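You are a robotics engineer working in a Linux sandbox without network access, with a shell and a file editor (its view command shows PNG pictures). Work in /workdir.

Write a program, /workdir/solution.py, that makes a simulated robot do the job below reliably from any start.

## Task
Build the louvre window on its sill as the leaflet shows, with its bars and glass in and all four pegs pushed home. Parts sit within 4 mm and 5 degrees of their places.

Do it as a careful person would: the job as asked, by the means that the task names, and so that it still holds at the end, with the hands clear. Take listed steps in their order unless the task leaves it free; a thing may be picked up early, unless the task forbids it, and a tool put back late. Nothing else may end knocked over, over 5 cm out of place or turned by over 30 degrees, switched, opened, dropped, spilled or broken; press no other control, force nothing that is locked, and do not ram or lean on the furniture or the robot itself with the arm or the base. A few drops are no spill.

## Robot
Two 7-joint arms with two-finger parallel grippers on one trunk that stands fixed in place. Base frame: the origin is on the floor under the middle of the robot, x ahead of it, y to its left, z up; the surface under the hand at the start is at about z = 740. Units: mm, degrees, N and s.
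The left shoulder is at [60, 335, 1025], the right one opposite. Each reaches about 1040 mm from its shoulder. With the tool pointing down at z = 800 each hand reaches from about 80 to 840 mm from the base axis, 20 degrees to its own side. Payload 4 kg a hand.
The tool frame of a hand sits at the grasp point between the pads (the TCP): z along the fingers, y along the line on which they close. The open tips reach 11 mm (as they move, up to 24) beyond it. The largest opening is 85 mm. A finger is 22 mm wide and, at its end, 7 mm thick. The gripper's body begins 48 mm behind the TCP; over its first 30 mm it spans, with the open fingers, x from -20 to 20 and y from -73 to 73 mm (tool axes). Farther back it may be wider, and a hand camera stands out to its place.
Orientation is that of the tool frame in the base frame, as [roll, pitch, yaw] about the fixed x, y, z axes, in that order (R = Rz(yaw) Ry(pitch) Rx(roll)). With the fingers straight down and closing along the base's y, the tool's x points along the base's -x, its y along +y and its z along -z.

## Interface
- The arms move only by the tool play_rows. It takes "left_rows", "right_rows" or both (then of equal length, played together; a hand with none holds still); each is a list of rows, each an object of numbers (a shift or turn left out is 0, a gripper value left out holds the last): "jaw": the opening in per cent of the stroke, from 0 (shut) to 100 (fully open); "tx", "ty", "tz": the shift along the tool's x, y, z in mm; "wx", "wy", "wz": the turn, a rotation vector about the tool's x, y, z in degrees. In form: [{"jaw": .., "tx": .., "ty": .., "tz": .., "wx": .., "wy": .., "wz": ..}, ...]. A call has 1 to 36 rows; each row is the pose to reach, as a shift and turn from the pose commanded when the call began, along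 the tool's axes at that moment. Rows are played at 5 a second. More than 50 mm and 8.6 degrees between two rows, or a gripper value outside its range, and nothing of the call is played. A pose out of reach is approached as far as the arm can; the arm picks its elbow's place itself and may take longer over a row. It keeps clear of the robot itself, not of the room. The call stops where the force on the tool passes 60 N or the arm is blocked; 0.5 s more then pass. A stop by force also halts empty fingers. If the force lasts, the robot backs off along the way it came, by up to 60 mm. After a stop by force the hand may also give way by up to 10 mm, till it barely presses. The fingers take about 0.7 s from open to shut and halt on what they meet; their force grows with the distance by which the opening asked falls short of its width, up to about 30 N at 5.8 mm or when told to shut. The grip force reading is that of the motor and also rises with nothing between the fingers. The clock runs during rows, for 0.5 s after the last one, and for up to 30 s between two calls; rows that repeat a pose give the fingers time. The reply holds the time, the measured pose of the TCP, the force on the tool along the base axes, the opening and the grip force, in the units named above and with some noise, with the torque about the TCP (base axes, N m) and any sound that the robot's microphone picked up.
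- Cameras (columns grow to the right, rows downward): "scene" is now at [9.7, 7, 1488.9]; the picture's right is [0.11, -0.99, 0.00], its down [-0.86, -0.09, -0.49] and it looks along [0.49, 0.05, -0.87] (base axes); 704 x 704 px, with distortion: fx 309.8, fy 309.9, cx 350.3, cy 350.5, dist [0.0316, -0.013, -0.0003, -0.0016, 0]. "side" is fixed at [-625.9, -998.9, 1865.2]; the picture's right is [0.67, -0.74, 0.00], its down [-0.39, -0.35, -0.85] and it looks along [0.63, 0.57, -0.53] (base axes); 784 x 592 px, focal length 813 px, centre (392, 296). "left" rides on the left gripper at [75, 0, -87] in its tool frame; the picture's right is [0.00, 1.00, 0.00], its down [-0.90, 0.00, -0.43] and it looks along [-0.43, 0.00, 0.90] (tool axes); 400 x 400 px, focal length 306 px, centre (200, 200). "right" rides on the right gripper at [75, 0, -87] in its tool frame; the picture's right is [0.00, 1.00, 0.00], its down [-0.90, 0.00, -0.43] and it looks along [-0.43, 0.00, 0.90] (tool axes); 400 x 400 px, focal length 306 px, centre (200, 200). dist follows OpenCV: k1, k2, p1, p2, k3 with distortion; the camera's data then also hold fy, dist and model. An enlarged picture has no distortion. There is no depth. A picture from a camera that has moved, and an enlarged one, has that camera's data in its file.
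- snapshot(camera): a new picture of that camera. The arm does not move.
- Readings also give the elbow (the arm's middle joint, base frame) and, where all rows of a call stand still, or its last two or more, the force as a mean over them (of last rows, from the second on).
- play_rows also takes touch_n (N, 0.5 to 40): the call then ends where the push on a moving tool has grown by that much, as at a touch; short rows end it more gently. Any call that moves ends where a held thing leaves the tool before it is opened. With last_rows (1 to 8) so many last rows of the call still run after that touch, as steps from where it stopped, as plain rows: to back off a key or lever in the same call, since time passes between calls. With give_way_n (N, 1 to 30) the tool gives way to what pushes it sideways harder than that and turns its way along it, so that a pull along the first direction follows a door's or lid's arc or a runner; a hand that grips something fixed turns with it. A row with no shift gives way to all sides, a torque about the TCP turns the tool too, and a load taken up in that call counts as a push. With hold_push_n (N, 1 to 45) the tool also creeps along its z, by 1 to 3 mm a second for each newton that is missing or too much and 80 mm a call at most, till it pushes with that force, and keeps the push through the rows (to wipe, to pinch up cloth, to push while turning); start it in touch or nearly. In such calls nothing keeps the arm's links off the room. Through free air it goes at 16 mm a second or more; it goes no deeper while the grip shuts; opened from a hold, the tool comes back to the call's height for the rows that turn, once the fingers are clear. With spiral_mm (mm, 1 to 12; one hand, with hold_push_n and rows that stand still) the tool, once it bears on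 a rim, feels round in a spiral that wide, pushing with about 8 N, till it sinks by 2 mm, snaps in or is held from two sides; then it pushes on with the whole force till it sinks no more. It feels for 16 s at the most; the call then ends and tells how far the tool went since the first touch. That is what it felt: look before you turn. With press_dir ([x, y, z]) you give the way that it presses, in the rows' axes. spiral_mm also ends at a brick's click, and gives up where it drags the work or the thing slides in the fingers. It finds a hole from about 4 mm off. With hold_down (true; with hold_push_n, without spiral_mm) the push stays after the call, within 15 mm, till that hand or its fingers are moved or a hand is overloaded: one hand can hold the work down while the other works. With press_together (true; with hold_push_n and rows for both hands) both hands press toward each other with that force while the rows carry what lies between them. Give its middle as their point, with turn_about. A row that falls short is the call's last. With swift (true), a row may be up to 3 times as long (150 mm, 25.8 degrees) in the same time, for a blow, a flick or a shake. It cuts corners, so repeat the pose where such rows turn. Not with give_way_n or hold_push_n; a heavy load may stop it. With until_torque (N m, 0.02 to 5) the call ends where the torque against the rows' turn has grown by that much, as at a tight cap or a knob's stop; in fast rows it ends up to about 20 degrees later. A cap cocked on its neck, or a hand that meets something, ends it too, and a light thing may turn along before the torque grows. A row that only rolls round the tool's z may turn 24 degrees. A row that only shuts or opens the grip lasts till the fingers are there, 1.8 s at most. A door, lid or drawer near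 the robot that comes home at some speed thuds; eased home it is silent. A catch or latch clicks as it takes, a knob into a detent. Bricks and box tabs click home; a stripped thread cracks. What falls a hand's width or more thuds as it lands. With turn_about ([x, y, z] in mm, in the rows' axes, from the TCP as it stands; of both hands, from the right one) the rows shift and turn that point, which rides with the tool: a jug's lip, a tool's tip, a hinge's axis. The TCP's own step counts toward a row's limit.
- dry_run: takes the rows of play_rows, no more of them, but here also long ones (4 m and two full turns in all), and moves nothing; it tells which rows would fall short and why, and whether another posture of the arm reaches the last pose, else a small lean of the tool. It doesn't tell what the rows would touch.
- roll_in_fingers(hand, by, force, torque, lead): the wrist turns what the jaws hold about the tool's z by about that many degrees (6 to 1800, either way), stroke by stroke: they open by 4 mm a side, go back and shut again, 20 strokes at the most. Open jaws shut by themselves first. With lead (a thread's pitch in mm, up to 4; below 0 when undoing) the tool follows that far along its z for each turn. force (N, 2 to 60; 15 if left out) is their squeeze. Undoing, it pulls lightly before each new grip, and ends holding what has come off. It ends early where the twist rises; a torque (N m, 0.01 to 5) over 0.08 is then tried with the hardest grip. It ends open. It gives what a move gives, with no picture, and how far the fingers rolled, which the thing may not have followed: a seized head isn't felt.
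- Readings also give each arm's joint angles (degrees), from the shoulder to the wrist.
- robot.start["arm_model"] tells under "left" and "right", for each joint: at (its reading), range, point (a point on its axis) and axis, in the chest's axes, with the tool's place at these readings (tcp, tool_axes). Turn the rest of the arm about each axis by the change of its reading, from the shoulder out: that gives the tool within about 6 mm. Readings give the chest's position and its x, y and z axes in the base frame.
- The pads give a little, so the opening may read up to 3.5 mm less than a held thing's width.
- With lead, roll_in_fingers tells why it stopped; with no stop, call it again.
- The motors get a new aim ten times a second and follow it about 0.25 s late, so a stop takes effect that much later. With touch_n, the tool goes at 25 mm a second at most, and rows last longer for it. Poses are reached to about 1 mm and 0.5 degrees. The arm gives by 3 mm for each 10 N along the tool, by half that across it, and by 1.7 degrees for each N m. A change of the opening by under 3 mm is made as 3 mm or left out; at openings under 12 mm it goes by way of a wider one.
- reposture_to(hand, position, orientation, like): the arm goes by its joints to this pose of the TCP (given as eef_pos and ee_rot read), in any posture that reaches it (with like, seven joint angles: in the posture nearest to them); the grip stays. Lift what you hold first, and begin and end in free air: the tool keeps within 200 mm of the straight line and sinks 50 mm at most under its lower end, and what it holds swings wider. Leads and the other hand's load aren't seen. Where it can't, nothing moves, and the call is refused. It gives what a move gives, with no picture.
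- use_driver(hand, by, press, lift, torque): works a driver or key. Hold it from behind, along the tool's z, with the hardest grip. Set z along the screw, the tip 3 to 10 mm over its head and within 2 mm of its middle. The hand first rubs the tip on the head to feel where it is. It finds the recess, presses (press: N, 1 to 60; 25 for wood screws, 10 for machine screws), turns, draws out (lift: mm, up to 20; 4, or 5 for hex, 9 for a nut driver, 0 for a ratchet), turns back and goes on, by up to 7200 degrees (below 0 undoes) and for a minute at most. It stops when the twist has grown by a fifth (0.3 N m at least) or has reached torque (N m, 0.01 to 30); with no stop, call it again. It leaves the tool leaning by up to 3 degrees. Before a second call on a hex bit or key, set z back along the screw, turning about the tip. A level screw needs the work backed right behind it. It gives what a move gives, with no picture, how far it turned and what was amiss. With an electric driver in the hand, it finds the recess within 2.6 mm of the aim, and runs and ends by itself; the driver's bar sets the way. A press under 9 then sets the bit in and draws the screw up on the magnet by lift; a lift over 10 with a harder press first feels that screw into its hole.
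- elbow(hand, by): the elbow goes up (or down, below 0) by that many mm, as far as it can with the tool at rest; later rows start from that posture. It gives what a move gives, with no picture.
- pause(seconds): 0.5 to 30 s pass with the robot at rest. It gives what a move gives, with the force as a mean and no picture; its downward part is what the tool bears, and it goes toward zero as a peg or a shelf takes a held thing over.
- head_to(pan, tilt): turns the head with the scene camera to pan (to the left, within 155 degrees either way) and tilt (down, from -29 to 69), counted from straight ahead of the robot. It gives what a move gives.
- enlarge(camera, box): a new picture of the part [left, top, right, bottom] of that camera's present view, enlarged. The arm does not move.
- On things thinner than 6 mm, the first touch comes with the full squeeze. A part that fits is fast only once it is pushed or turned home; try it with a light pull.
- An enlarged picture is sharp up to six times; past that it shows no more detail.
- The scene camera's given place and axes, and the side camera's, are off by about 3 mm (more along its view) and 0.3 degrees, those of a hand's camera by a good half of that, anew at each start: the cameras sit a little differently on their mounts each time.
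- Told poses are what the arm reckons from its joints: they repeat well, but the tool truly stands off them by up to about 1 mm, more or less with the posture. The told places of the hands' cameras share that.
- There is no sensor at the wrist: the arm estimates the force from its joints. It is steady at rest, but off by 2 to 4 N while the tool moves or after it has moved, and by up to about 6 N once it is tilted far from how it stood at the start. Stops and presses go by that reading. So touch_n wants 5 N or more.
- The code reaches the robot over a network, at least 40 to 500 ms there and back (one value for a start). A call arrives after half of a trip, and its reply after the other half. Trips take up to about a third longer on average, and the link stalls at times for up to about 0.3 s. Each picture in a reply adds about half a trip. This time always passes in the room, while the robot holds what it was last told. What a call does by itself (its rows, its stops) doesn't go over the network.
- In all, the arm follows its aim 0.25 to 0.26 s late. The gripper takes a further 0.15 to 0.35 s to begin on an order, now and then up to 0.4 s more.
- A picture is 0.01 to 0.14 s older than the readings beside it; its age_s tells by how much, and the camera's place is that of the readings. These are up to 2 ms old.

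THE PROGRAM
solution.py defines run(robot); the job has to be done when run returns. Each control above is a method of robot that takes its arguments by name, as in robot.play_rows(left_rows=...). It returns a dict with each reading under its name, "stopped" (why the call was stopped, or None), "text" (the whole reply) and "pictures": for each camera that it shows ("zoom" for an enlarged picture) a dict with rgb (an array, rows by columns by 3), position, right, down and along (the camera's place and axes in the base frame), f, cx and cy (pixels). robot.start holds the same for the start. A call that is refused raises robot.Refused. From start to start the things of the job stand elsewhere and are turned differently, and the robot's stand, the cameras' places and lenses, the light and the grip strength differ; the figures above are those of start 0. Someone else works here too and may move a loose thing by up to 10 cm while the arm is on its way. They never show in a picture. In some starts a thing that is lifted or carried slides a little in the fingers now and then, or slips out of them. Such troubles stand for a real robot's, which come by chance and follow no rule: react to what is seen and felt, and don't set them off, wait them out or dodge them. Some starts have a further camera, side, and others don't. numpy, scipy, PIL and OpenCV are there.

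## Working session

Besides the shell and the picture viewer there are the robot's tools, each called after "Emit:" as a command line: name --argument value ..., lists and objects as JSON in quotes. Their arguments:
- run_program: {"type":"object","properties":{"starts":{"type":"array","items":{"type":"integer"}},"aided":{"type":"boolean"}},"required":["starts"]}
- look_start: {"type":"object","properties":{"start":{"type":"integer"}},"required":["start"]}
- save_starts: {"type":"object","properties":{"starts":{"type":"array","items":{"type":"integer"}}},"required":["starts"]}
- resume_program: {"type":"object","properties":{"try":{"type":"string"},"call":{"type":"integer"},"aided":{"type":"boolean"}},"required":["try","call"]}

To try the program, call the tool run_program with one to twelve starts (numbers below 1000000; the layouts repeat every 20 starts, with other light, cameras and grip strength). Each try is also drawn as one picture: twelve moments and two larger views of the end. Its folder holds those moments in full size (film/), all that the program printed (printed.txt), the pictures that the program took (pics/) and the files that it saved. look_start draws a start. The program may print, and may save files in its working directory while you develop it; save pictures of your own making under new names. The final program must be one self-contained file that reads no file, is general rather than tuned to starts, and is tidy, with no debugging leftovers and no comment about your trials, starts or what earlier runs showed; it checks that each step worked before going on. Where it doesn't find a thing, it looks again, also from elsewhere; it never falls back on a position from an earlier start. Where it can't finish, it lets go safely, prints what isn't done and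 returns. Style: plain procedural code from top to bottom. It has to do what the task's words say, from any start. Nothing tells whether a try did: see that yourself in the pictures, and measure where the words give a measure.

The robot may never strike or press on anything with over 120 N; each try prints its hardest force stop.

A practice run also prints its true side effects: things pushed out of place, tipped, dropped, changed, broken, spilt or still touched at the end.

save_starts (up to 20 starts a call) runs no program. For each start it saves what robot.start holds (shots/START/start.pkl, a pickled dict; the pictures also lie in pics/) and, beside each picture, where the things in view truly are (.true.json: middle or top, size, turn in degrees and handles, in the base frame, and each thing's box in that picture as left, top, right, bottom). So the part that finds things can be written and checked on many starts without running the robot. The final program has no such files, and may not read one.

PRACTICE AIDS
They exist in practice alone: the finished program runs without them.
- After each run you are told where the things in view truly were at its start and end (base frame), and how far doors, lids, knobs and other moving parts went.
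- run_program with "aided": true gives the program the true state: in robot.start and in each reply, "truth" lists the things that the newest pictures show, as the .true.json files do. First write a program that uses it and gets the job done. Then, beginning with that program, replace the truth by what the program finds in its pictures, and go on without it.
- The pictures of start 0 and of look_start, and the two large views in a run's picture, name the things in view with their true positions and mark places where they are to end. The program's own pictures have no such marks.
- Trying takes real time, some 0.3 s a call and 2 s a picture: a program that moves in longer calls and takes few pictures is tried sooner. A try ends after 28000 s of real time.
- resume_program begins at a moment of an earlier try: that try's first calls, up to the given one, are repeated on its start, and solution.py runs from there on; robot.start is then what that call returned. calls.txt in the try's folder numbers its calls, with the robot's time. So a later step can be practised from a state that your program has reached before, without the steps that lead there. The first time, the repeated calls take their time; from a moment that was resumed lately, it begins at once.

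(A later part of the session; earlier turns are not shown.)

View /workdir/runs/097_start190/film.png

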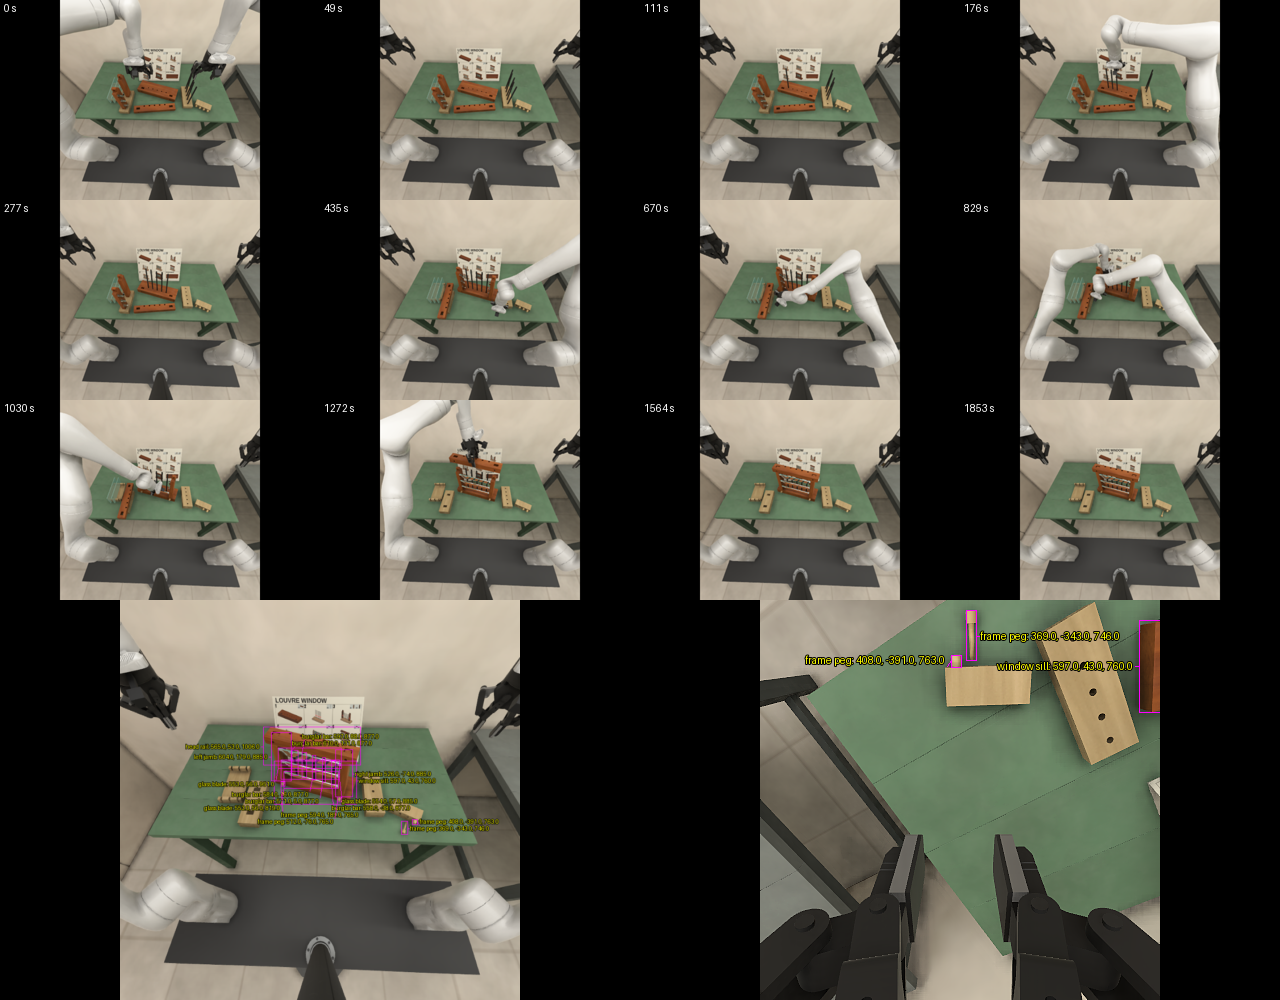

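```bash
cd /workdir && wc -l dev/[1-9]0_*.py && cat dev/10_*.py dev/20_*.py
```

```text
  270 dev/10_head.py
  329 dev/20_vision.py
  263 dev/30_motion.py
  175 dev/40_find.py
  165 dev/50_handle.py
  320 dev/60_steps.py
  362 dev/70_recover.py
   77 dev/80_job.py
   18 dev/90_run.py
 1979 total
"""Builds the louvre window: bars, jambs, sill pegs, glass blades, head rail, head pegs.

Every part has an outline model that is fitted to the edges in the pictures: where it
lies, again in the fingers just before it goes in, and once more where it ends.
Poses are 4 x 4 matrices in the base frame, in mm. The sill's frame has its origin in the
middle of its top, x away from the robot, y along the sill and z up.
"""
import itertools

import cv2
import numpy as np
from scipy.spatial.transform import Rotation

TABLE = 740.0
CLEAR = 1090.0                      # an empty hand at this height passes over everything
UP = np.array([0.0, 0.0, 1.0])
HANDS = ("left", "right")
SIDE = {"left": 1, "right": -1}
SHOULDER = {"left": np.array([60.0, 335.0, 1025.0]), "right": np.array([60.0, -335.0, 1025.0])}
PARKED = [-50.0, 21.0, -61.0, 66.0, 19.0, 103.0, 144.0]     # the joints of an arm with its elbow out
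WRIST = 309.5                       # from the grasp point back to the wrist

FRAME_X = -33.0                     # the plane of the jambs and the head rail, on the sill
JAMB_Y = 139.0
BAR_X, BAR_PITCH = -13.0, 44.0
BAR_LENGTH, BAR_DEPTH = 254.0, 30.0
BAR_TOP = np.array([0.0, 0.0, BAR_LENGTH, 1.0])
BAR_SWAY = 6.0                      # how far the top of a bar can lean, for the play in its hole
JAMB_HEIGHT, TENON = 210.0, 29.0
CLIP_LEAN, CLIP_PITCH, CLIP_DEPTH = 30.0, 66.0, 63.5
PEG_HEAD, PEG_SHAFT, PEG_ROOM = 16.0, 50.0, 105.0
ROLLS = (0, -10, 10, -19, 19, -27, 27)  # how far the hand may be rolled about a peg

# Slack: how far a thing may be off, along and about its own axes (mm, degrees).
ON_TABLE = (10, 10, 0, 0, 0, 5)
IN_FINGERS = (4, 1.5, 5, 0.7, 3, 0.7)
LENS = (1, 1, 1, 0.1, 0.1, 0.1)
# Where a part is looked for in the fingers: how far it has slid down, and with what slack.
SLIDES = [(0, (10, 3, 20, 1, 5, 1)), (25, (12, 3, 15, 1, 8, 1)), (0, (25, 3, 25, 2, 15, 2)),
          (20, (12, 4, 15, 12, 12, 2)), (0, (20, 3, 25, 1, 45, 1))]
# The ways in which each kind of part may stand in its seat: how far out to the front, and with what play.
IN_SEAT = {"bar": [(0, (0, 0, 0, 1.8, 1.8, 0))],
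           "jamb": [(0, (1, 1, 1.5, 1, 1, 1)), (0, (1, 1, 14, 1, 1, 1))],
           "peg": [(0, (4, 1.5, 1, 0, 0, 4))] + [(out, (4, 2.5, 1, 0, 0, 10)) for out in range(42, 0, -7)]
                  + [(46, (4, 2.5, 1, 0, 6, 25))],
           "glass blade": [(0, (4, 3, 0, 0, 2, 1))],
           "head rail": [(0, (5, 4, 2, 0.5, 1, 1)), (0, (5, 4, 16, 3.5, 2, 1))]}

GAMMA = 1.8
# Colours, as log(red / green) and log(blue / green) beyond those of the table.
TINT = {"wood": (0.7, -0.22), "beech": (0.35, -0.09), "glass": (0.1, 0.19), "pane": (0.0, 0.15), "iron": (0.26, 0.08),
        "paper": (0.22, 0.15)}

job = {}                            # the robot, its last readings, its cameras and the parts


class Trouble(Exception):
    """A step that did not work, and may be tried again."""


class Lost(Exception):
    """A part that cannot be got back."""


# ---------------------------------------------------------------- geometry

def shift(x=0.0, y=0.0, z=0.0):
    pose = np.eye(4)
    pose[:3, 3] = x, y, z
    return pose


def turn(axis, degrees):
    pose = np.eye(4)
    pose[:3, :3] = Rotation.from_euler(axis, degrees, degrees=True).as_matrix()
    return pose


def from_twist(twist):
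    """The pose for a shift (mm) and a rotation vector (degrees)."""
    pose = shift(*twist[:3])
    pose[:3, :3] = Rotation.from_rotvec(twist[3:], degrees=True).as_matrix()
    return pose


def between(start, end):
    """The shift and rotation vector that lead from start to end, in the axes of start."""
    step = inverse(start) @ end
    return np.r_[step[:3, 3], Rotation.from_matrix(step[:3, :3]).as_rotvec(degrees=True)]


def inverse(pose):
    return np.linalg.inv(pose)


def apply(pose, points):
    return np.asarray(points, float) @ pose[:3, :3].T + pose[:3, 3]


def norm(vector):
    return np.linalg.norm(vector, axis=-1)


def yaw_of(pose):
    return np.degrees(np.arctan2(pose[1, 0], pose[0, 0]))


def level(pose):
    """The pose with its place and heading, stood upright."""
    return shift(*pose[:3, 3]) @ turn("z", yaw_of(pose))


def pointing(lean=0.0, spin=0.0):
    """A tool that points down, spun about its axis, its fingers leaning ahead."""
    return turn("y", -lean) @ turn("z", spin) @ turn("y", 180)


# ---------------------------------------------------------------- models of the parts
# A model has solid boxes that hide what lies behind them, sharp edges (points with
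# their directions), round pieces whose outline depends on the view, and spots of colour.

def box(low, high, pose=np.eye(4)):
    low, high = np.array(low, float), np.array(high, float)
    return pose @ shift(*(low + high) / 2), np.abs(high - low) / 2


def box_corners(solid):
    return apply(solid[0], list(itertools.product((-1, 1), repeat=3)) * solid[1])


def line(a, b, step=3.0):
    a, b = np.array(a, float), np.array(b, float)
    count = max(1, int(norm(b - a) / step))
    points = a + np.outer((np.arange(count) + 0.5) / count, b - a)
    return np.hstack([points, np.tile((b - a) / norm(b - a), (count, 1))])


def box_edges(solid, step=3.0):
    pose, half = solid
    edges = []
    for axis in range(3):
        for a, b in ((1, 1), (1, -1), (-1, 1), (-1, -1)):
            ends = np.roll([[-1, a, b], [1, a, b]], axis, axis=1) * half
            edges.append(line(*apply(pose, ends), step))
    return np.vstack(edges)


def rectangle(pose, half_x, half_y, step=2.0):
    corners = apply(pose, [(-half_x, -half_y, 0), (half_x, -half_y, 0), (half_x, half_y, 0), (-half_x, half_y, 0)])
    return np.vstack([line(corners[i - 1], corners[i], step) for i in range(4)])


def ring(pose, radius, count=20):
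    angle = np.arange(count) * 2 * np.pi / count
    cos, sin, zero = np.cos(angle), np.sin(angle), np.zeros(count)
    return np.hstack([apply(pose, radius * np.c_[cos, sin, zero]), np.c_[-sin, cos, zero] @ pose[:3, :3].T])


def turned_piece(pose, profile):
    """Points on a round piece; profile lists (z, radius)."""
    return np.vstack([ring(pose @ shift(z=z), radius, 32)[:, :3] for z, radius in profile])


def model(solids, edges=(), rounds=(), spots=(), tint=None):
    return {"solids": solids, "edges": np.vstack([np.zeros((0, 6)), *edges]), "rounds": rounds,
            "spots": np.vstack([np.zeros((0, 6)), *spots])[:, :3], "tint": tint}


def beam_model(depth, length, height, middle, mortise, bar_radius, peg_z):
    """The sill or the head rail; the origin is in the middle of its top."""
    solid = box((-depth / 2, -length / 2, -height), (depth / 2, length / 2, 0))
    edges = [box_edges(solid, 5.0)] + [ring(shift(-depth / 2, y, peg_z) @ turn("y", 90), 4.5, 32) for y in (-JAMB_Y, JAMB_Y)]
    for z in (0, -height):
        edges += [rectangle(shift(middle, y, z), mortise[0] / 2, mortise[1] / 2) for y in (-JAMB_Y, JAMB_Y)]
        edges += [ring(shift(middle + BAR_X - FRAME_X, k * BAR_PITCH, z), bar_radius, 14) for k in range(-2, 3)]
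    spots = [rectangle(np.eye(4), depth / 2 - 5, length / 2 - 8, 25.0)]
    return model([solid], edges, spots=spots, tint="wood")


def clip_frame(index):
    """A clip's floor in the jamb's frame: z runs out of its mouth, x across it."""
    return shift(6.8, 0, 7.2 + CLIP_PITCH * index) @ turn("y", -CLIP_LEAN)


def jamb_model(side):
    """The left (side 1) or right (-1) jamb; the origin is in the middle of its lower shoulder."""
    top = JAMB_HEIGHT + TENON
    solids = [box((-29, -14, 0), (29, 14, JAMB_HEIGHT)),
              box((-9, -14, JAMB_HEIGHT), (9, 14, top - 4)), box((-9, -14, 4 - TENON), (9, 14, 0))]
    solids += [box((-6.4, -14 * side, -3), (6.4, -27.4 * side, CLIP_DEPTH), clip_frame(k)) for k in range(3)]
    edges = [box_edges(solid, step) for solid, step in zip(solids, (4, 2, 2, 5, 5, 5))]
    edges += [rectangle(shift(z=z), 6, 11) for z in (top, -TENON)]
    edges += [ring(shift(-9, 0, z) @ turn("y", 90), 5.0) for z in (JAMB_HEIGHT + 15, -15)]
    spots = [line((-24, 8 * side, 10), (-24, 8 * side, JAMB_HEIGHT - 10), 15), line((0, 0, JAMB_HEIGHT), (0, 0, top - 4))]
    return model(solids, edges, spots=spots, tint="wood")


def bar_model():
    """The origin is at the foot."""
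    profile = [(0, 2), (5, 5), (BAR_LENGTH - 5, 5), (BAR_LENGTH, 2)]
    return model([box((-3.5, -3.5, 3), (3.5, 3.5, BAR_LENGTH - 3))], rounds=[turned_piece(np.eye(4), profile)], tint="iron")


def peg_model():
    """The origin is under the head; x runs along the shaft."""
    head = turned_piece(turn("y", 90), [(-PEG_HEAD, 6.2), (0.5 - PEG_HEAD, 7.2), (1.5 - PEG_HEAD, 7.7), (-1, 7.7), (0, 7)])
    shaft = turned_piece(turn("y", 90), [(0, 4.1), (PEG_SHAFT - 6, 4.1), (PEG_SHAFT, 2.5)])
    solids = [box((-PEG_HEAD, -5.4, -5.4), (0, 5.4, 5.4)), box((0, -2.9, -2.9), (PEG_SHAFT - 4, 2.9, 2.9))]
    return model(solids, rounds=[head, shaft], spots=[line((-PEG_HEAD, 0, 0), (-4, 0, 0))], tint="beech")


def blade_model():
    """The origin is in the middle of the lower edge; y runs along the blade."""
    solid = box((-2.5, -123, 0), (2.5, 123, 76))
    edges = [rectangle(shift(z=76), 2.5, 123, 4.0)]
    edges += [rectangle(shift(0, y, 38) @ turn("x", 90), 2.5, 38) for y in (-123, 123)]
    edges += [line((-2.5, y, 76), (2.5, y, 76), 0.6) for y in (-123, 123)]
    return model([solid], edges, spots=[line((0, -122, 76), (0, 122, 76), 6)], tint="glass")


def block_model(length, width, height):
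    """A beech holder; the origin is in the middle of its top."""
    solid = box((-length / 2, -width / 2, -height), (length / 2, width / 2, 0))
    spots = [rectangle(np.eye(4), length / 2 - 6, width / 2 - 6, 15.0)]
    return model([solid], [box_edges(solid)], spots=spots, tint="beech")


def leaflet_model():
    """The origin is on the table, under the middle of the leaning sheet's lower edge. The upper edge is lost against the wall."""
    sheet = shift(z=3.6) @ turn("y", 30) @ shift(z=150)
    rim = apply(sheet, [(0, 210, 100), (0, 210, -150), (0, -210, -150), (0, -210, 100)])
    edges = [line(a, b, 4.0) for a, b in zip(rim, rim[1:])]
    spots = [rectangle(sheet @ turn("y", 90), 135, 195, 25.0)]
    return model([box((0, -210, -150), (80, 210, 150), sheet)], edges, spots=spots, tint="paper")


def fingers_model():
    """The edges of the wide open finger tips that the hand's camera sees, in the tool's frame."""
    lines = [((x, y, -24), (x, y, 6)) for x, y in ((-11, 42.5), (11, 43.9), (11, 49))]
    lines += [((x, y, z), (x, y + 4, z)) for x, y, z in ((-11, 42.5, -26.5), (11, 45, -26.5), (11, 45, 7.3))]
    lines.append(((-7, 42.5, 11), (7, 42.5, 11)))
    return model([box((-20, -73, -78), (20, 73, -48))], [line(*np.multiply(ends, (1, side, 1)), 1.0) for ends in lines for side in (-1, 1)])


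# For each kind of part: the hand that fits it, that tool's pose in the part's frame, and the width gripped.
GRIPS = {"bar": ("right", shift(z=BAR_LENGTH - 12) @ pointing(22), 10),
         "jamb": ("left", shift(z=JAMB_HEIGHT + 7) @ pointing(18), 28),
         "peg": ("right", shift(-19, 0, 12) @ pointing(14), 15),
         "glass blade": ("left", shift(z=64) @ pointing(0, 90), 5),
         "head rail": ("left", shift(z=-6) @ turn("x", -12) @ pointing(0, 90), 58)}


def new_part(name, shape, pose, holder=None):
    """A thing of the job. One that has a holder goes where that goes, and is given in its frame."""
    part = {"name": name, "model": shape, "holder": holder, "pose": holder["pose"] @ pose if holder else pose,
            "home": False, "astray": False}
    job["parts"].append(part)
    return part


def contents(holder):
    return [part for part in job["parts"] if part["holder"] is holder]


def relocate(thing, pose, apart=()):
    """Notes a thing's new pose, and with it those of what it holds, but for the parts listed."""
    for part in contents(thing):
        if not any(part is other for other in apart):
            part["pose"] = pose @ inverse(thing["pose"]) @ part["pose"]
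    thing["pose"] = pose

# ---------------------------------------------------------------- pictures

def lens_pose(camera):
    """Where a camera is told to be now."""
    return job["scene"]["told"] if camera == "scene" else tool_pose(camera) @ job[camera]["on_tool"]


def told_pose(picture):
    pose = shift(*picture["position"])
    pose[:3, :3] = Rotation.from_matrix(np.c_[picture["right"], picture["down"], picture["along"]]).as_matrix()
    return pose


def develop(rgb):
    """Linear light, in which edges lie true, and log brightness, in which shadows matter little."""
    rgb = rgb.astype(np.float32)
    shade = np.log(cv2.GaussianBlur(rgb, (0, 0), 1.0) + 12)
    slopes = [cv2.Sobel(shade, cv2.CV_32F, *way) / 8 for way in ((1, 0), (0, 1))]
    return {"light": cv2.GaussianBlur((rgb + 12) ** GAMMA, (0, 0), 0.8), "size": len(rgb), "slopes": slopes,
            "tints": shade[..., ::2] - shade[..., 1:2],
            "grain": max(0.002, float(np.median(norm(slopes[0][::3, ::3]))))}


def set_up_cameras():
    for camera in ("scene",) + HANDS:
        picture = job["last"]["pictures"][camera]
        job[camera] = {"told": told_pose(picture), "f": picture["f"], "size": picture["rgb"].shape[0],
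                       "centre": np.array([picture["cx"], picture["cy"]]), "mount": np.eye(4)}
        if camera in HANDS:
            tool = tool_pose(camera)
            job[camera].update(pose=tool, model=model([]), trail=[], on_tool=inverse(tool) @ told_pose(picture))


def hand_solids(tool, opening):
    """Rough boxes round a hand: six for its fingers, three for its body and its camera, two for its wrist."""
    half, tip = opening / 2, finger_reach(opening)
    fingers = [box((-wide, side * half, tip - back), (wide, side * (half + thick), tip - front), tool)
               for wide, thick, front, back in ((11.5, 8, 0, 22), (14, 16, 22, 42), (18, 36, 42, 104)) for side in (-1, 1)]
    return fingers + [box((-21, -45 - half, -80), (21, 45 + half, -47), tool),
                      box((20, -20, -140), (100, 20, -80), tool), box((0, -48, -185), (85, 48, -140), tool),
                      box((-52, -50, -350), (52, 50, -80), tool), box((-66, -66, -370), (66, 66, -245), tool)]


def arm_solids(hand, own_camera):
    """Rough boxes round an arm, to know what it hides."""
    tool, elbow = tool_pose(hand), np.array(job["last"][hand + "_elbow"])
    solids = hand_solids(tool, job["last"][hand + "_width"])[:6 if own_camera else 9]
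    wrist, palm = apply(tool, [(0, 0, -WRIST), (0, 0, -120)])
    for start, end, half in () if own_camera else ((SHOULDER[hand], elbow, 47), (elbow, wrist, 39), (wrist, palm, 39)):
        link = shift(*start)
        link[:3, :3] = Rotation.align_vectors([end - start], [UP])[0].as_matrix()
        solids.append(box((-half, -half, -half), (half, half, norm(end - start) + half), link))
    return solids


def look(camera, points=None, margin=15.0):
    """A picture, enlarged round the given points as far as that shows more."""
    lens = job[camera]
    size, low = lens["size"], np.zeros(2)
    if points is not None:
        seen = apply(inverse(lens_pose(camera) @ lens["mount"]), np.atleast_2d(points))
        depth = np.maximum(seen[:, 2:], 20.0)
        pixels, pad = lens["centre"] + lens["f"] * seen[:, :2] / depth, margin * lens["f"] / depth
        first, last = np.clip((pixels - pad).min(0), 0, size), np.clip((pixels + pad).max(0), 0, size)
        size = np.clip((last - first).max(), size / 6, size)
        low = np.clip((first + last - size) / 2, 0, lens["size"] - size)
    picture = job["robot"].enlarge(camera=camera, box=[float(v) for v in (*low, *(low + size))])["pictures"]["zoom"]
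    view = {"camera": camera, "told": told_pose(picture), "f": picture["f"], **develop(picture["rgb"]),
            "centre": np.array([picture["cx"], picture["cy"]]),
            "arms": [solid for hand in HANDS for solid in arm_solids(hand, hand == camera)]}
    view["pose"] = view["told"] @ lens["mount"]
    if "table" not in lens:
        colours = view["tints"].reshape(-1, 2)
        lens["table"] = np.median(colours[colours[:, 0] < np.percentile(colours[:, 0], 8) + 0.1], axis=0)
    return view


def project(view, points):
    seen = apply(inverse(view["pose"]), points)
    return view["centre"] + view["f"] * seen[..., :2] / np.maximum(seen[..., 2:], 1.0)


def sample(image, pixels):
    pixels = (pixels - 0.5).astype(np.float32)
    return cv2.remap(image, pixels[..., 0], pixels[..., 1], cv2.INTER_LINEAR, borderMode=cv2.BORDER_REPLICATE)


def hidden(points, eye, solids):
    """Which points lie in or behind one of the boxes."""
    covered = np.zeros(len(points), bool)
    for pose, half in solids:
        start = (points - pose[:3, 3]) @ pose[:3, :3]
        ray = (eye - pose[:3, 3]) @ pose[:3, :3] - start + 1e-9
        near, far = (-half + 0.05 - start) / ray, (half - 0.05 - start) / ray
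        enter, leave = np.minimum(near, far).max(1), np.maximum(near, far).min(1)
        covered |= (enter < leave) & (leave > 0) & (enter < 1)
    return covered


def solids_of(part):
    return [(part["pose"] @ pose, half) for pose, half in part["model"]["solids"]]


def members(thing):
    """A hand or a rack that has no model of its own is known by what it holds."""
    return [thing] if thing["model"]["solids"] else contents(thing)


def corners(thing):
    return np.vstack([box_corners(solid) for part in members(thing) for solid in solids_of(part)])


def outline(view, thing, alone=False):
    """The edges that the view should show, in the thing's frame.

    For a thing taken alone, only itself and its contents count as hiding them.
    """
    others = [thing] + contents(thing) if alone else job["parts"]
    cover = [solid for part in others if part["model"]["tint"] != "glass" for solid in solids_of(part)]
    found = [np.zeros((0, 6))]
    for part in members(thing):
        edges = [part["model"]["edges"]]
        for cloud in part["model"]["rounds"]:
            pixels = project(view, apply(part["pose"], cloud)).astype(np.float32)
            hull = cloud[cv2.convexHull(pixels, returnPoints=False)[:, 0]]
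            edges += [line(hull[i - 1], hull[i], 2.5) for i in range(len(hull))]
        edges = np.vstack(edges)
        if not alone:
            pixels = project(view, apply(part["pose"], edges[:, :3]))
            edges = edges[((pixels > 4) & (pixels < view["size"] - 4)).all(1)]
        solids = cover + solids_of(part) + ([] if alone else view["arms"])
        edges = edges[~hidden(apply(part["pose"], edges[:, :3]), view["pose"][:3, 3], solids)]
        seat = inverse(thing["pose"]) @ part["pose"]
        found.append(np.c_[apply(seat, edges[:, :3]), edges[:, 3:] @ seat[:3, :3].T])
    return np.vstack(found)


def match_edges(view, part, reach, contrast=3):
    """Looks to both sides of the part's outline for the picture's edges, reach mm far.

    Gives the outline's points in the part's frame, the way in space that each is measured
    along, and how far that way the picture's edge lies (nan where there is none).
    """
    edges = outline(view, part)
    if len(edges) == 0:
        return np.zeros((0, 3)), np.zeros((0, 3)), np.zeros(0)
    points = apply(part["pose"], edges[:, :3])
    pixels = project(view, points)
    along = project(view, points + 0.1 * edges[:, 3:] @ part["pose"][:3, :3].T) - pixels
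    along /= norm(along)[:, None] + 1e-9
    across = np.c_[-along[:, 1], along[:, 0]]
    seen = apply(inverse(view["pose"]), points)
    scale = view["f"] / seen[:, 2]
    width = max(reach * np.median(scale), 2.0)
    steps = np.arange(-np.ceil(width) - 1, np.ceil(width) + 1.1, 0.5)
    grid = pixels[:, None] + steps[None, :, None] * across[:, None]
    profile = sum(sample(view["light"], grid + k * along[:, None]) for k in (-2, 0, 2))
    profile /= GAMMA * np.exp(np.log(profile).mean(1, keepdims=True))
    slope, steps = norm(profile[:, 2:] - profile[:, :-2]), steps[1:-1]
    before, peak, after = slope[:, :-2], slope[:, 1:-1], slope[:, 2:]
    merit = np.sqrt(peak) * ((peak >= before) & (peak > after) & (peak > contrast * view["grain"]))
    merit *= np.exp(-(steps[1:-1] / width) ** 2)
    best = np.arange(len(points)), merit.argmax(1)
    bend = np.minimum(before[best] - 2 * peak[best] + after[best], -1e-9)
    offset = steps[1:-1][best[1]] + 0.25 * (before[best] - after[best]) / bend
    way = np.c_[across, -(across * seen[:, :2]).sum(1) / seen[:, 2]] @ view["pose"][:3, :3].T
    return edges[:, :3], way, np.where(merit[best] > 0, offset / scale, np.nan)


def support(views, *parts):
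    """The share of the parts' visible outline that has an edge in the pictures. That of glass is bright, and blurred by glare."""
    tolerance, contrast = (1.5, 6) if members(parts[0])[0]["model"]["tint"] == "glass" else (0.8, 3)
    offsets = np.concatenate([match_edges(view, part, 1.25 * tolerance, contrast)[2] for view in views for part in parts])
    return np.sum(np.abs(offsets) < tolerance) / max(len(offsets), 20)


def fit(views, free, reach=3.0, mounts=None, expected=None):
    """Moves parts until their outlines lie on the pictures' edges.

    free lists (part, slack), the slack being how far it may be off its present (or expected)
    pose along and about its own axes. mounts gives a slack to cameras. Gives their fitted mounts.
    """
    mounts = mounts or {}
    seats = {view["camera"]: inverse(view["told"]) @ view["pose"] for view in views}
    nodes = [part for part, _ in free] + [{"pose": seats[camera]} for camera in mounts]
    slack = np.concatenate([np.array(s, float) for s in [s for _, s in free] + list(mounts.values())]) + 1e-4
    priors = (expected or [part["pose"] for part, _ in free]) + [job[camera]["mount"] for camera in mounts]
    column = {camera: 6 * (len(free) + i) for i, camera in enumerate(mounts)}
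    for reach in np.geomspace(reach, 1.0, 6):
        rows, offsets = [], []
        for view in views:
            for i, (part, _) in enumerate(free):
                points, way, offset = match_edges(view, part, reach)
                found = np.isfinite(offset)
                points, way = points[found], way[found]
                row = np.zeros((len(points), len(slack)))
                local = way @ part["pose"][:3, :3]
                row[:, 6 * i:6 * i + 6] = np.c_[local, np.radians(np.cross(points, local))]
                if view["camera"] in mounts:
                    seen, local = apply(inverse(view["pose"]) @ part["pose"], points), way @ view["pose"][:3, :3]
                    first = column[view["camera"]]
                    row[:, first:first + 6] = -np.c_[local, np.radians(np.cross(seen, local))]
                rows.append(row)
                offsets.append(offset[found])
        rows, offsets = np.vstack(rows), np.concatenate(offsets)
        drift = np.concatenate([between(prior, node["pose"]) for prior, node in zip(priors, nodes)])
        step = np.zeros(len(slack))
        for spread in reach * np.array([1, 0.5, 0.3, 0.25, 0.25]):
            weighted = rows.T / (1 + ((offsets - rows @ step) / spread) ** 2) ** 2
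            step = np.linalg.solve(weighted @ rows + np.diag(slack ** -2), weighted @ offsets - drift / slack ** 2)
        for node, twist in zip(nodes, step.reshape(-1, 6)):
            relocate(node, node["pose"] @ from_twist(twist), apart=nodes)
        for view in views:
            if view["camera"] in mounts:
                view["pose"] = view["told"] @ nodes[column[view["camera"]] // 6]["pose"]
    return {camera: nodes[first // 6]["pose"] for camera, first in column.items()}


def agreement(views, *parts):
    """The parts' support, once each view is allowed the little by which its camera or its arm may be off."""
    views = [dict(view) for view in views]
    for view in views:
        fit([view], [(part, np.zeros(6)) for part in parts], 2.5, {view["camera"]: LENS})
    return support(views, *parts)


def edge_distances(view):
    """For eight directions, each pixel's distance from the nearest edge of that direction."""
    if "distances" not in view:
        dx, dy = view["slopes"]
        strongest = np.argmax(dx ** 2 + dy ** 2, axis=2)[..., None]
        dx, dy = (np.take_along_axis(slope, strongest, 2)[..., 0] for slope in (dx, dy))
        counts = [np.clip(slope * 20 / view["grain"], -30000, 30000).astype(np.int16) for slope in (dx, dy)]
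        edges = cv2.Canny(*counts, 50, 100, L2gradient=True) > 0
        direction = np.arctan2(dy, dx) * 8 / np.pi
        maps = [~(edges & (np.abs((direction - k) % 8 - 4) < 0.9)) for k in range(8)]
        view["distances"] = np.stack([cv2.distanceTransform(m.astype(np.uint8), cv2.DIST_L2, 3) for m in maps])
    return view["distances"]


def rate_poses(view, pose, edges, spots, twists, grain, weights=None):
    """How well the edges and the spots of colour would match the view at each twist from the pose."""
    seen_from = inverse(view["pose"]) @ pose
    turns = (seen_from[:3, :3] @ Rotation.from_rotvec(twists[:, 3:], degrees=True).as_matrix()).astype(np.float32)
    origins = apply(seen_from, twists[:, :3]).astype(np.float32)[:, :, None]

    def place(points):
        seen = turns @ points.T.astype(np.float32) + origins
        scale = np.float32(view["f"]) / np.maximum(seen[:, 2], 1)
        u, v = seen[:, 0] * scale + np.float32(view["centre"][0]), seen[:, 1] * scale + np.float32(view["centre"][1])
        inside = (u > 0) & (v > 0) & (u < view["size"]) & (v < view["size"])
        return u, v, (v.astype(int) * inside, u.astype(int) * inside), inside, scale

    u, v, pixel, inside, scale = place(edges[:, :3])
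    u2, v2 = place(edges[:, :3] + edges[:, 3:])[:2]
    direction = np.rint(np.arctan2(v2 - v, u2 - u) * (8 / np.pi)).astype(int) % 8
    distance = edge_distances(view)[(direction, *pixel)] / (grain * scale + 1)
    rating = np.average(np.maximum(1 - distance, 0) * inside, 1, weights)
    for tint, points in spots.items():
        _, _, pixel, inside, _ = place(points)
        rating *= 0.2 + 0.8 * (likeness(view, tint)[pixel] * inside).mean(1)
    return rating


def likeness(view, tint):
    """How much each pixel has that colour, from 0 to 1."""
    if tint not in view:
        off = view["tints"] - job[view["camera"]]["table"] - TINT[tint]
        view[tint] = np.exp(-(norm(off) / (0.1 + 0.25 * norm(TINT[tint]))) ** 4)
        brightness = view["light"][..., 1] / np.median(view["light"][..., 1])
        view[tint] *= {"iron": brightness < 1, "beech": brightness > 0.35}.get(tint, True)
    return view[tint]


def coloured(view, part):
    """The share of the part's spots that have its colour in the view."""
    pixels = project(view, apply(part["pose"], part["model"]["spots"]))
    return sample(likeness(view, part["model"]["tint"]), pixels[None]).mean()


def search(views, thing, span):
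    """Moves the thing to its best match within span, along and about its own axes."""
    random, span = np.random.default_rng(0), np.array(span, float)
    wide = span[:3].max() > 30
    shown = [(view, outline(view, thing, alone=wide)) for view in views]
    shown = [(view, random.permutation(edges)[:160], len(edges)) for view, edges in shown if len(edges) > 5]
    if not shown:
        return
    spots = {}
    if wide and members(thing)[0]["model"]["tint"]:
        points = [apply(inverse(thing["pose"]) @ part["pose"], part["model"]["spots"]) for part in members(thing)]
        spots[members(thing)[0]["model"]["tint"]] = random.permutation(np.vstack(points))[:40]
    points = np.vstack([edges for _, edges, _ in shown])[:, :3]
    levers = np.r_[1, 1, 1, [np.radians(norm(np.delete(points, axis, 1)).max()) for axis in range(3)]]
    twists = random.uniform(-span, span, (40000 if wide else 3000, 6))
    twists[0] = 0
    for grain in (12, 6, 3, 1.5) if wide else (5, 2.5, 1.2):
        rating = sum(count * np.concatenate([rate_poses(view, thing["pose"], edges, spots, twists[i:i + 4000], grain)
                                             for i in range(0, len(twists), 4000)]) for view, edges, count in shown)
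        best = twists[np.argsort(-rating)[:100]]
        jitter = random.normal(0, grain / 3, (3000, 6)) / levers
        twists = np.clip(np.vstack([best, np.repeat(best, 30, axis=0) + jitter]), -span, span)
    relocate(thing, thing["pose"] @ from_twist(best[0]))


def measure(views, thing, span, slack):
    """Finds a thing's pose within span of where it is expected. Gives the share of its outline that is seen there."""
    expected = thing["pose"]
    search(views, thing, span)
    fit(views, [(thing, slack)], 2.0, expected=[expected])
    return support(views, thing)


def measure_about(views, part, pivot, span, slack):
    """Measures a part, with the span and the slack given along and about the axes of the pivot."""
    holder, part["holder"] = part["holder"], {"pose": pivot, "model": model([])}
    seen = measure(views, part["holder"], span, slack)
    part["holder"] = holder
    return seen


def align(view, anchor, span):
    """Roughly corrects a view's pose, so that it shows the anchor where that is known to be."""
    pose = anchor["pose"]
    if len(outline(view, anchor)) >= 15:
        search([view], anchor, span)
        view["pose"] = pose @ inverse(anchor["pose"]) @ view["pose"]
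        relocate(anchor, pose)
```

```bash
cd /workdir && cat dev/30_*.py dev/50_*.py
```

```text
# ---------------------------------------------------------------- motion

def tool_pose(hand):
    pose = shift(*job["last"][hand + "_eef_pos"])
    pose[:3, :3] = Rotation.from_euler("xyz", job["last"][hand + "_ee_rot"], degrees=True).as_matrix()
    return pose


def finger_reach(opening):
    """How far the finger tips lie beyond the grasp point."""
    return 24 - 57 * (1 - np.sqrt(1 - (opening / 114 - 0.1) ** 2))


def call(control, **arguments):
    """Works a control of the robot, and makes sure that the hands still hold their parts."""
    reply = getattr(job["robot"], control)(**arguments)
    job["last"] = {**job["last"], **reply}
    for hand in HANDS:
        relocate(job[hand], tool_pose(hand))
        for part in contents(job[hand]):
            if reply[hand + "_width"] < job[hand]["width"] - 3:
                part.update(holder=None, astray=True)
                set_jaws(hand, job[hand]["width"] + 12)
                raise Trouble("the %s slipped out of the fingers" % part["name"])
    return reply


def path(start, poses, stride):
    """Even steps along straight legs through the poses, with a rest at each corner."""
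    steps = []
    for pose in poses:
        twist = between(start, pose)
        count = int(np.ceil(max(norm(twist[:3]) / stride, norm(twist[3:]) / 7.5)))
        steps += [start @ from_twist(twist * (i + 1) / count) for i in range(count)] + [pose]
        start = pose
    return steps


def as_row(start, end):
    return dict(zip(("tx", "ty", "tz", "wx", "wy", "wz"), map(float, between(start, end))))


def play(hand, start, steps, opening=None, **options):
    """Plays the steps as rows. Tells whether they ran to their end."""
    while steps:
        batch, steps = steps[:36], steps[36:]
        rows = [as_row(start, step) for step in batch]
        if opening is not None:
            rows = [{**row, "jaw": float(min(opening / 0.85, 100))} for row in rows]
        reply = call("play_rows", **{hand + "_rows": rows}, **options)
        if reply["stopped"]:
            call("pause", seconds=0.5)
        if reply["stopped"] or "out of reach" in reply["text"]:
            return False
        start = batch[-1]
    return True


def follow(hand, steps, opening=None):
    """Plays the steps through free air, going on past one that lies a little out of reach. Tells whether it got there."""
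    for _ in range(4):
        steps = path(tool_pose(hand), steps[:1], 45.0)[:-2] + steps
        done = play(hand, tool_pose(hand), steps, opening)
        misses = np.array([norm(between(step, tool_pose(hand))) for step in steps])
        job[hand]["trail"] += steps[:misses.argmin() + 1]
        if misses[-1] > 5: note("SHORT", hand, fmt(between(steps[-1], tool_pose(hand))), job["last"][hand + "_joint angles"], DBG["reply"]["text"].count("out of reach"))  #D
        if done or misses.min() > 45 or "out of reach" not in job["last"]["text"]:
            return done
        steps = steps[misses.argmin() + 2:] or steps[-1:]
    return False


def move(hand, *poses, stride=40.0, opening=None):
    """Moves the tool through free air, by way of the poses."""
    if max(strain(hand, pose) for pose in poses) > 12: note("STRAIN", hand, fmt([strain(hand, pose) for pose in poses]))  #D
    follow(hand, path(tool_pose(hand), poses, stride), opening)
    if norm(between(poses[-1], tool_pose(hand))) > 15:
        raise Trouble("the %s arm did not get where it was sent" % hand)


def settle(hand, goal, point=(0, 0, 0)):
    """Moves the tool to the goal nearby, and a point that rides with it exactly so."""
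    move(hand, goal, stride=10.0)
    for _ in range(2):
        miss = apply(goal, point) - apply(tool_pose(hand), point)
        if norm(miss) > 0.6:
            move(hand, shift(*miss) @ tool_pose(hand))


def feel(hand, goal, force, stride=2.0):
    """Moves the tool until it meets something. Tells whether it reached the goal first."""
    return play(hand, tool_pose(hand), path(tool_pose(hand), [goal], stride), touch_n=force)


def wiggle(hand, way, radius):
    """Moves the tool in small circles while it presses lightly along the way."""
    start = tool_pose(hand)
    way = way @ start[:3, :3]
    axes = Rotation.align_vectors([way], [UP])[0].as_matrix()
    circles = [(min(i, 24 - i, 3) / 3 * radius, i * np.pi / 6) for i in range(1, 25)]
    steps = [start @ shift(*axes @ (r * np.cos(angle), r * np.sin(angle), 0)) for r, angle in circles]
    play(hand, start, steps, hold_push_n=6, press_dir=way.tolist())


def press(way, distance, force):
    """Presses the right hand along the way, with that force at most, to about distance mm ahead.

    Gives how much farther than that it went, or nan if it met no resistance there.
    The left hand bears the push. The arms give under it, so after each step they are driven back
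    toward their lines, and in the end they are eased off together. What sticks is rocked from side to side.
    """
    def readings(name):
        return np.array([job["last"][hand + name] for hand in HANDS])

    def drive(steps, shares, rocking=0.0):
        aims[:] += steps
        shifts = np.multiply.outer(shares, steps)
        shifts[:, 1] += rocking
        rows = {hand + "_rows": [as_row(tools[i], shift(*step) @ tools[i]) for step in shifts[:, i]] for i, hand in enumerate(HANDS)}
        return not call("play_rows", **rows)["stopped"]

    tools, origins, unloaded = [tool_pose(hand) for hand in HANDS], readings("_eef_pos"), readings("_force")
    phase = np.arange(1, 13) * np.pi / 6
    figure = 5 * np.outer(np.sin(phase), np.cross(UP, way)) + 3 * np.outer(np.sin(2 * phase), UP)
    aims, before = np.zeros((2, 3)), 0.0
    for _ in range(50):
        gone, load = readings("_eef_pos") - origins, readings("_force") - unloaded
        depth = (gone[1] - gone[0]) @ way
        note("press", fmt(gone), fmt(aims - gone), fmt(load), job["last"]["left_ee_rot"], job["last"]["right_ee_rot"])  #D
        lag, push = (aims - gone)[1] @ way, -load[1] @ way
        if norm(load).max() > force * (1 if depth < distance else 0.75) or depth > distance + 8:
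            break
        if norm(aims - gone).max() > 36 or lag > 2 * norm(load[1]) + 6:
            break
        across = 0.15 * load - 0.5 * gone
        along = [-1.5 * gone[0] @ way, 2.2 + np.clip(depth - before, 0, 2)]
        stuck = depth < min(before + 0.7, distance - 1.5) and norm(load[1]) > 20
        before = depth
        if not drive(across + np.outer(along - across @ way, way), *((np.ones(12), figure) if stuck else ([0.7, 1],))):
            return np.nan
    drive(readings("_eef_pos") - origins - aims, np.r_[1:9, 8] / 8)
    note("eased", "%.1f of %.1f lag %.1f push %.1f" % (depth, distance, lag, push), fmt(readings("_eef_pos") - origins), fmt(readings("_force") - unloaded), job["last"]["right_joint angles"])  #D
    return depth - distance if lag > 2 and push > 3 else np.nan


def set_jaws(hand, opening):
    """Opens or shuts the fingers to that many mm, and gives their opening."""
    call("play_rows", **{hand + "_rows": [{"jaw": float(min(opening / 0.85, 100))}] * 2})
    return job["last"][hand + "_width"]


def raised(pose, by):
    return shift(z=by) @ pose


def backed(tool, by):
    """The tool's pose, drawn back upward in the plane between its fingers."""
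    way = UP - tool[:3, 1] * tool[2, 1]
    return shift(*way * by / norm(way)) @ tool


def leaned(tool, by):
    """The tool's pose, turned about the grasp point so that the wrist comes toward the robot."""
    return shift(*tool[:3, 3]) @ turn("y", -by) @ shift(*-tool[:3, 3]) @ tool


def strain(hand, pose):
    """How far the arm would be stretched or folded beyond its easy reach."""
    reach = norm(apply(pose, (0, 0, -WRIST)) - SHOULDER[hand])
    return max(255 - reach, reach - 680, 0)


def laden(hand):
    return any(part["name"] != "peg" for part in contents(job[hand]))


def free_hands(y):
    """The hands that hold nothing, the one on that side of the table first."""
    return [hand for hand in (HANDS if y > 0 else HANDS[::-1]) if not contents(job[hand])]


def aloft(hand, pose, height):
    """The tool's pose, raised to that height. Unless it bears a large part, it is tipped as its reach requires."""
    pose = raised(pose, max(height - pose[2, 3], 0))
    if laden(hand):
        return pose
    tipped = [pose @ turn("y", angle) for angle in (0, 15, -15, 30, -30)]
    tipped += [leaned(pose, angle) for angle in (10, 20, 30)]
    tipped += [pose @ turn("y", angle) for angle in (45, -45)]
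    return min(tipped, key=lambda tool: strain(hand, tool) + 999 * (tool[2, 2] > -0.45))


def wrist_turn(hand, tools, near=20.0):
    """About how far the last joint is turned at each pose of the tool, and the tool's spin that goes with that."""
    x, y, _ = (tools[..., :3, 3] - SHOULDER[hand]).T
    heading = np.degrees(np.arctan2(y, x))
    spin = np.degrees(np.arctan2(-tools[..., 1, 0] - tools[..., 0, 1], tools[..., 1, 1] - tools[..., 0, 0]))
    joint = (PARKED[6] - SIDE[hand] * (spin - heading) - near + 180) % 360 - 180 + near
    return joint, heading + SIDE[hand] * (PARKED[6] - joint)


def turning(hand, start, end):
    """Poses from start to end, which turn the hand the way round that its last joint can go."""
    spins = wrist_turn(hand, start, 10 + job["last"][hand + "_joint angles"][6] / 3.5)[1], wrist_turn(hand, end)[1]
    ends = [np.r_[between(np.eye(4), pose @ inverse(pointing(0, spin))), spin] for pose, spin in zip((start, end), spins)]
    return [from_twist(step[:6]) @ pointing(0, step[6]) for step in np.linspace(*ends, 2 + int(np.ptp(spins) / 120))]


def route(hand, goal, height=CLEAR):
    """The poses that lead up and over everything on the table, to above the goal."""
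    return turning(hand, aloft(hand, tool_pose(hand), height), aloft(hand, goal, height))


def travel(hand, goal, opening=None, height=CLEAR):
    twist = between(tool_pose(hand), goal)
    near = norm(tool_pose(hand)[:2, 3] - goal[:2, 3]) < 15 and norm(twist[3:]) < 10
    move(hand, *([] if near else route(hand, goal, height)), goal, opening=opening)


def can_follow(hand, poses):
    rows = [as_row(tool_pose(hand), pose) for pose in poses]
    text = job["robot"].dry_run(**{hand + "_rows": rows})["text"]
    if "short" in text: note("DRY", hand, len(rows), text[:300].replace("\n", " "))  #D
    return "short" not in text


def descend(hand, goal):
    """Comes down the last of the way to the goal, feeling for what may be in between."""
    if not feel(hand, goal, 10, stride=5.0):
        raise Trouble("something is in the way of the %s hand" % hand)


def parking(hand):
    return shift(450, 410 * SIDE[hand], 1180) @ pointing(0, 30 * SIDE[hand])


def set_elbow_out(hand):
    """Gives a parked arm its usual posture. With a peg in the fingers, there is a way only while the elbow is over the shoulder."""
    places = [parking(hand)]
    note("reposture", hand, job["last"][hand + "_joint angles"], job["last"][hand + "_elbow"])  #D
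    if contents(job[hand]):
        places.insert(0, shift(-88) @ parking(hand))
        follow(hand, path(tool_pose(hand), places[:1], 40.0))
    try:
        for place in places:
            call("reposture_to", hand=hand, position=place[:3, 3].tolist(), orientation=[180.0, 0.0, SIDE[hand] * -150.0], like=PARKED)
    except job["robot"].Refused as refusal:
        print("The %s arm keeps its posture: %s" % (hand, refusal))
    note("    ->", job["last"][hand + "_joint angles"], job["last"][hand + "_elbow"], pp(tool_pose(hand)))  #D


def park():
    """Puts the hands that bear no large part out of the way, their elbows out of the head's view."""
    for hand in itertools.filterfalse(laden, HANDS):
        try:
            if norm(between(tool_pose(hand), parking(hand))) > 10:
                travel(hand, parking(hand))
        except Trouble:
            if tool_pose(hand)[2, 3] < CLEAR + 40:
                raise
        if np.abs(np.subtract(job["last"][hand + "_joint angles"], PARKED)).max() > 35:
            set_elbow_out(hand)

# ---------------------------------------------------------------- handling parts

def held(hand):
    return contents(job[hand])[0]


def close_on(hand, part, width):
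    """Shuts the fingers. Tells whether they have the part, which then counts as held."""
    note("grip", part["name"], fmt(job["last"][hand + "_force"]), job["last"][hand + "_joint angles"])  #D
    if abs(set_jaws(hand, 0) - width) > 3:
        note("WIDTH", job["last"][hand + "_width"])  #D
        return False
    part["holder"] = job[hand]
    job[hand].update(width=width, trail=[tool_pose(hand)])
    return True


def draw_out(hand, step):
    """Draws the held part out of the window by a step. If it is so fast that the window would come along, it is let go."""
    start = tool_pose(hand)
    for _ in range(3):
        if feel(hand, shift(*step) @ start, 12, stride=3.0) and norm(job["last"][hand + "_force"]) < 15:
            job[hand]["trail"] = [pose for pose in job[hand]["trail"] if norm((pose - start)[:3, 3]) > norm(step)] + [tool_pose(hand)]
            return
        move(hand, start, stride=3.0)
        wiggle(hand, step / norm(step), 2)
    move(hand, start, stride=3.0)
    let_go(hand, job[hand]["width"] + 15)
    raise Trouble("a part is stuck in the window")


def pick(part, opening, hover, lift, about=np.eye(4)):
    """Takes a part from above and lifts it, unless its hand has it already. For a round part, the grip may be turned about it."""
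    hand, grip, width = GRIPS[part["name"]]
    if part["holder"] is job[hand]:
        return
    grip = about @ grip
    base = part["holder"] or part
    for _ in range(4):
        travel(hand, backed(part["pose"] @ grip, hover), opening)
        views = [look(hand, corners(base), 25)]
        if not spot(views, base):
            find(base)
            continue
        draw(views, [base] + contents(base))  #D
        goal = part["pose"] @ grip
        move(hand, backed(goal, 50))
        if feel(hand, goal, 10, stride=5.0) and close_on(hand, part, width):
            part["pose"] = part["pose"] @ about
            if lift and base is job["sill"]:
                draw_out(hand, lift * part["pose"][:3, 2])
            elif lift:
                move(hand, backed(tool_pose(hand), lift), stride=15.0)
            job[hand]["trail"] = [tool_pose(hand)]
            return
        set_jaws(hand, opening)
        move(hand, backed(tool_pose(hand), hover))
    part.update(holder=None, astray=True, missed=True)
    raise Trouble("cannot get hold of the " + part["name"])


def tool_for(hand, goal):
    """The tool's pose that puts the held part at the goal."""
    return goal @ inverse(held(hand)["pose"]) @ tool_pose(hand)


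def check_sill():
    """Makes sure that the sill and the jambs have stayed in their places, as far as the arms let them be seen."""
    sill = job["sill"]
    view = look("scene", window_corners(), 20)
    align(view, sill, (2, 2, 0, 0, 0, 0))
    note("check", view["id"], "%.2f" % support([view], sill, *job["jambs"]), len(outline(view, sill)), "%.2f" % support([view], sill))  #D
    if len(outline(view, sill)) > 80 and support([view], sill, *job["jambs"]) < 0.55:
        raise Trouble("the sill is not where it was")


def approach(hand, goal, opening=None, height=CLEAR):
    """Travels to a goal at the window, with a look at the sill before the hand comes down."""
    move(hand, *route(hand, goal, height), opening=opening)
    check_sill()
    move(hand, goal)


def sight(hand, anchors, margin):
    """Measures the held part, which may have slid, against the parts that it is to meet.

    Gives how far it is from where it was thought to be, or None if it or they are not seen.
    """
    part, tool = held(hand), tool_pose(hand)
    before, points, found = part["pose"], corners(part), []
    views = [look(hand, points[points[:, 2] < points[:, 2].min() + 130], margin), look("scene", points, 70)]
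    for view in views:
        align(view, anchors[0], (3, 3, 3, 0, 0, 0))
    fit(views, [(anchor, np.zeros(6)) for anchor in anchors], 1.5, {view["camera"]: LENS for view in views})
    for slide, span in SLIDES:
        part["pose"] = backed(tool, -slide) @ inverse(tool) @ before
        seen = measure_about(views, part, tool, span, np.array(IN_FINGERS) * (3 if found else 1))
        found.append((agreement(views, part), seen, part["pose"]))
        if seen > 0.85 or found[-1][0] > 0.98:
            break
    agreed, seen, part["pose"] = max(found, key=lambda result: result[0])
    note("sight", [v["id"] for v in views], fmt(between(tool, part["pose"] @ inverse(before) @ tool)), "held", fmt([f[1] for f in found], 2), "agreed", fmt([f[0] for f in found], 2), fmt([support([v], job[hand]) for v in views], 2), "anchors", fmt([support([v], a) for a in anchors for v in views], 2), [fmt(apply(v["pose"] @ inverse(v["told"] @ job[v["camera"]]["mount"]), points.mean(0)) - points.mean(0), 1) for v in views]); draw(views, [job[hand]] + anchors)  #D
    if (seen > 0.68 or agreed > 0.9) and support(views, anchors[0]) > 0.6:
        return norm(corners(part) - points).max()
    part["pose"] = before
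    return None


def slide_in(hand, seat, way, force, short):
    """Pushes the held part along the way to its seat. Tells whether it got there, or less than short mm from it."""
    def left():
        note("in", fmt(between(seat, held(hand)["pose"]), 2), fmt(job["last"][hand + "_force"]))  #D
        return (seat - held(hand)["pose"])[:3, 3] @ way
    feel(hand, shift(*way * (left() + 4)) @ tool_pose(hand), force)
    return left() < short


def insert(hand, anchors, seat, entry, lead, force, gap, short=6.0, higher=0.0):
    """Puts the held part into the seat, which is a pose on the first of the anchors.

    entry leads from the seat to where the part just meets the mouth, in the part's frame.
    lead is the point that goes in first. Before each go it is measured, gap mm from the mouth
    and that much higher. After each miss, the aim is taken a little to another side.
    """
    part, entry = held(hand), np.array(entry, float)
    out, angles = entry / norm(entry), job["random"].uniform(0, 2 * np.pi) + 2.5 * np.arange(6)
    asides = iter(np.c_[np.cos(angles), np.sin(angles)] @ [(0, 1, 0), np.cross((0, 1, 0), out)] * np.c_[[0, 1.4, 1.4, 1.6, 1.8, 2]])
    way, ready = -seat[:3, :3] @ out, seat @ shift(*entry + gap * out)
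    for _ in range(6):
        move(hand, tool_for(hand, raised(ready, higher)), stride=15.0)
        error = sight(hand, anchors, gap + 20)
        if error is None:
            raise Trouble("the %s or its place is not to be seen where it should be" % part["name"])
        if error > 8:
            continue
        if higher:
            move(hand, tool_for(hand, ready), stride=15.0)
        mouth = seat @ shift(*entry + 5 * out + next(asides))
        settle(hand, tool_for(hand, mouth), apply(inverse(tool_pose(hand)) @ part["pose"], lead))
        note("lined", fmt(apply(part["pose"], lead) - apply(mouth, lead), 2), fmt(between(seat, part["pose"])[3:], 2), job["last"][hand + "_joint angles"])  #D
        if slide_in(hand, seat, way, force, short):
            return
        draw_out(hand, way * ((ready - part["pose"])[:3, 3] @ way))
    raise Trouble("the %s does not go in" % part["name"])


def let_go(hand, opening, back=60.0):
    """Opens the fingers and draws them back. The part is astray until it has been seen again."""
    held(hand).update(holder=None, astray=True)
    set_jaws(hand, opening)
    move(hand, backed(tool_pose(hand), back), stride=15.0)


def retrace(hand):
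    """Carries the held part back along the way it came, to just over where it was taken."""
    trail = job[hand]["trail"][::-1]
    follow(hand, [step for pose, after in zip([tool_pose(hand)] + trail, trail) for step in path(pose, [after], 45.0)[:-1]] + trail[-1:])
    job[hand]["trail"] = [tool_pose(hand)]


def put_down(hand):
    """Lowers the held part until it rests on something, and lets go."""
    feel(hand, raised(tool_pose(hand), TABLE - 8 - corners(held(hand))[:, 2].min()), 8, stride=3.0)
    let_go(hand, job[hand]["width"] + 15)
```

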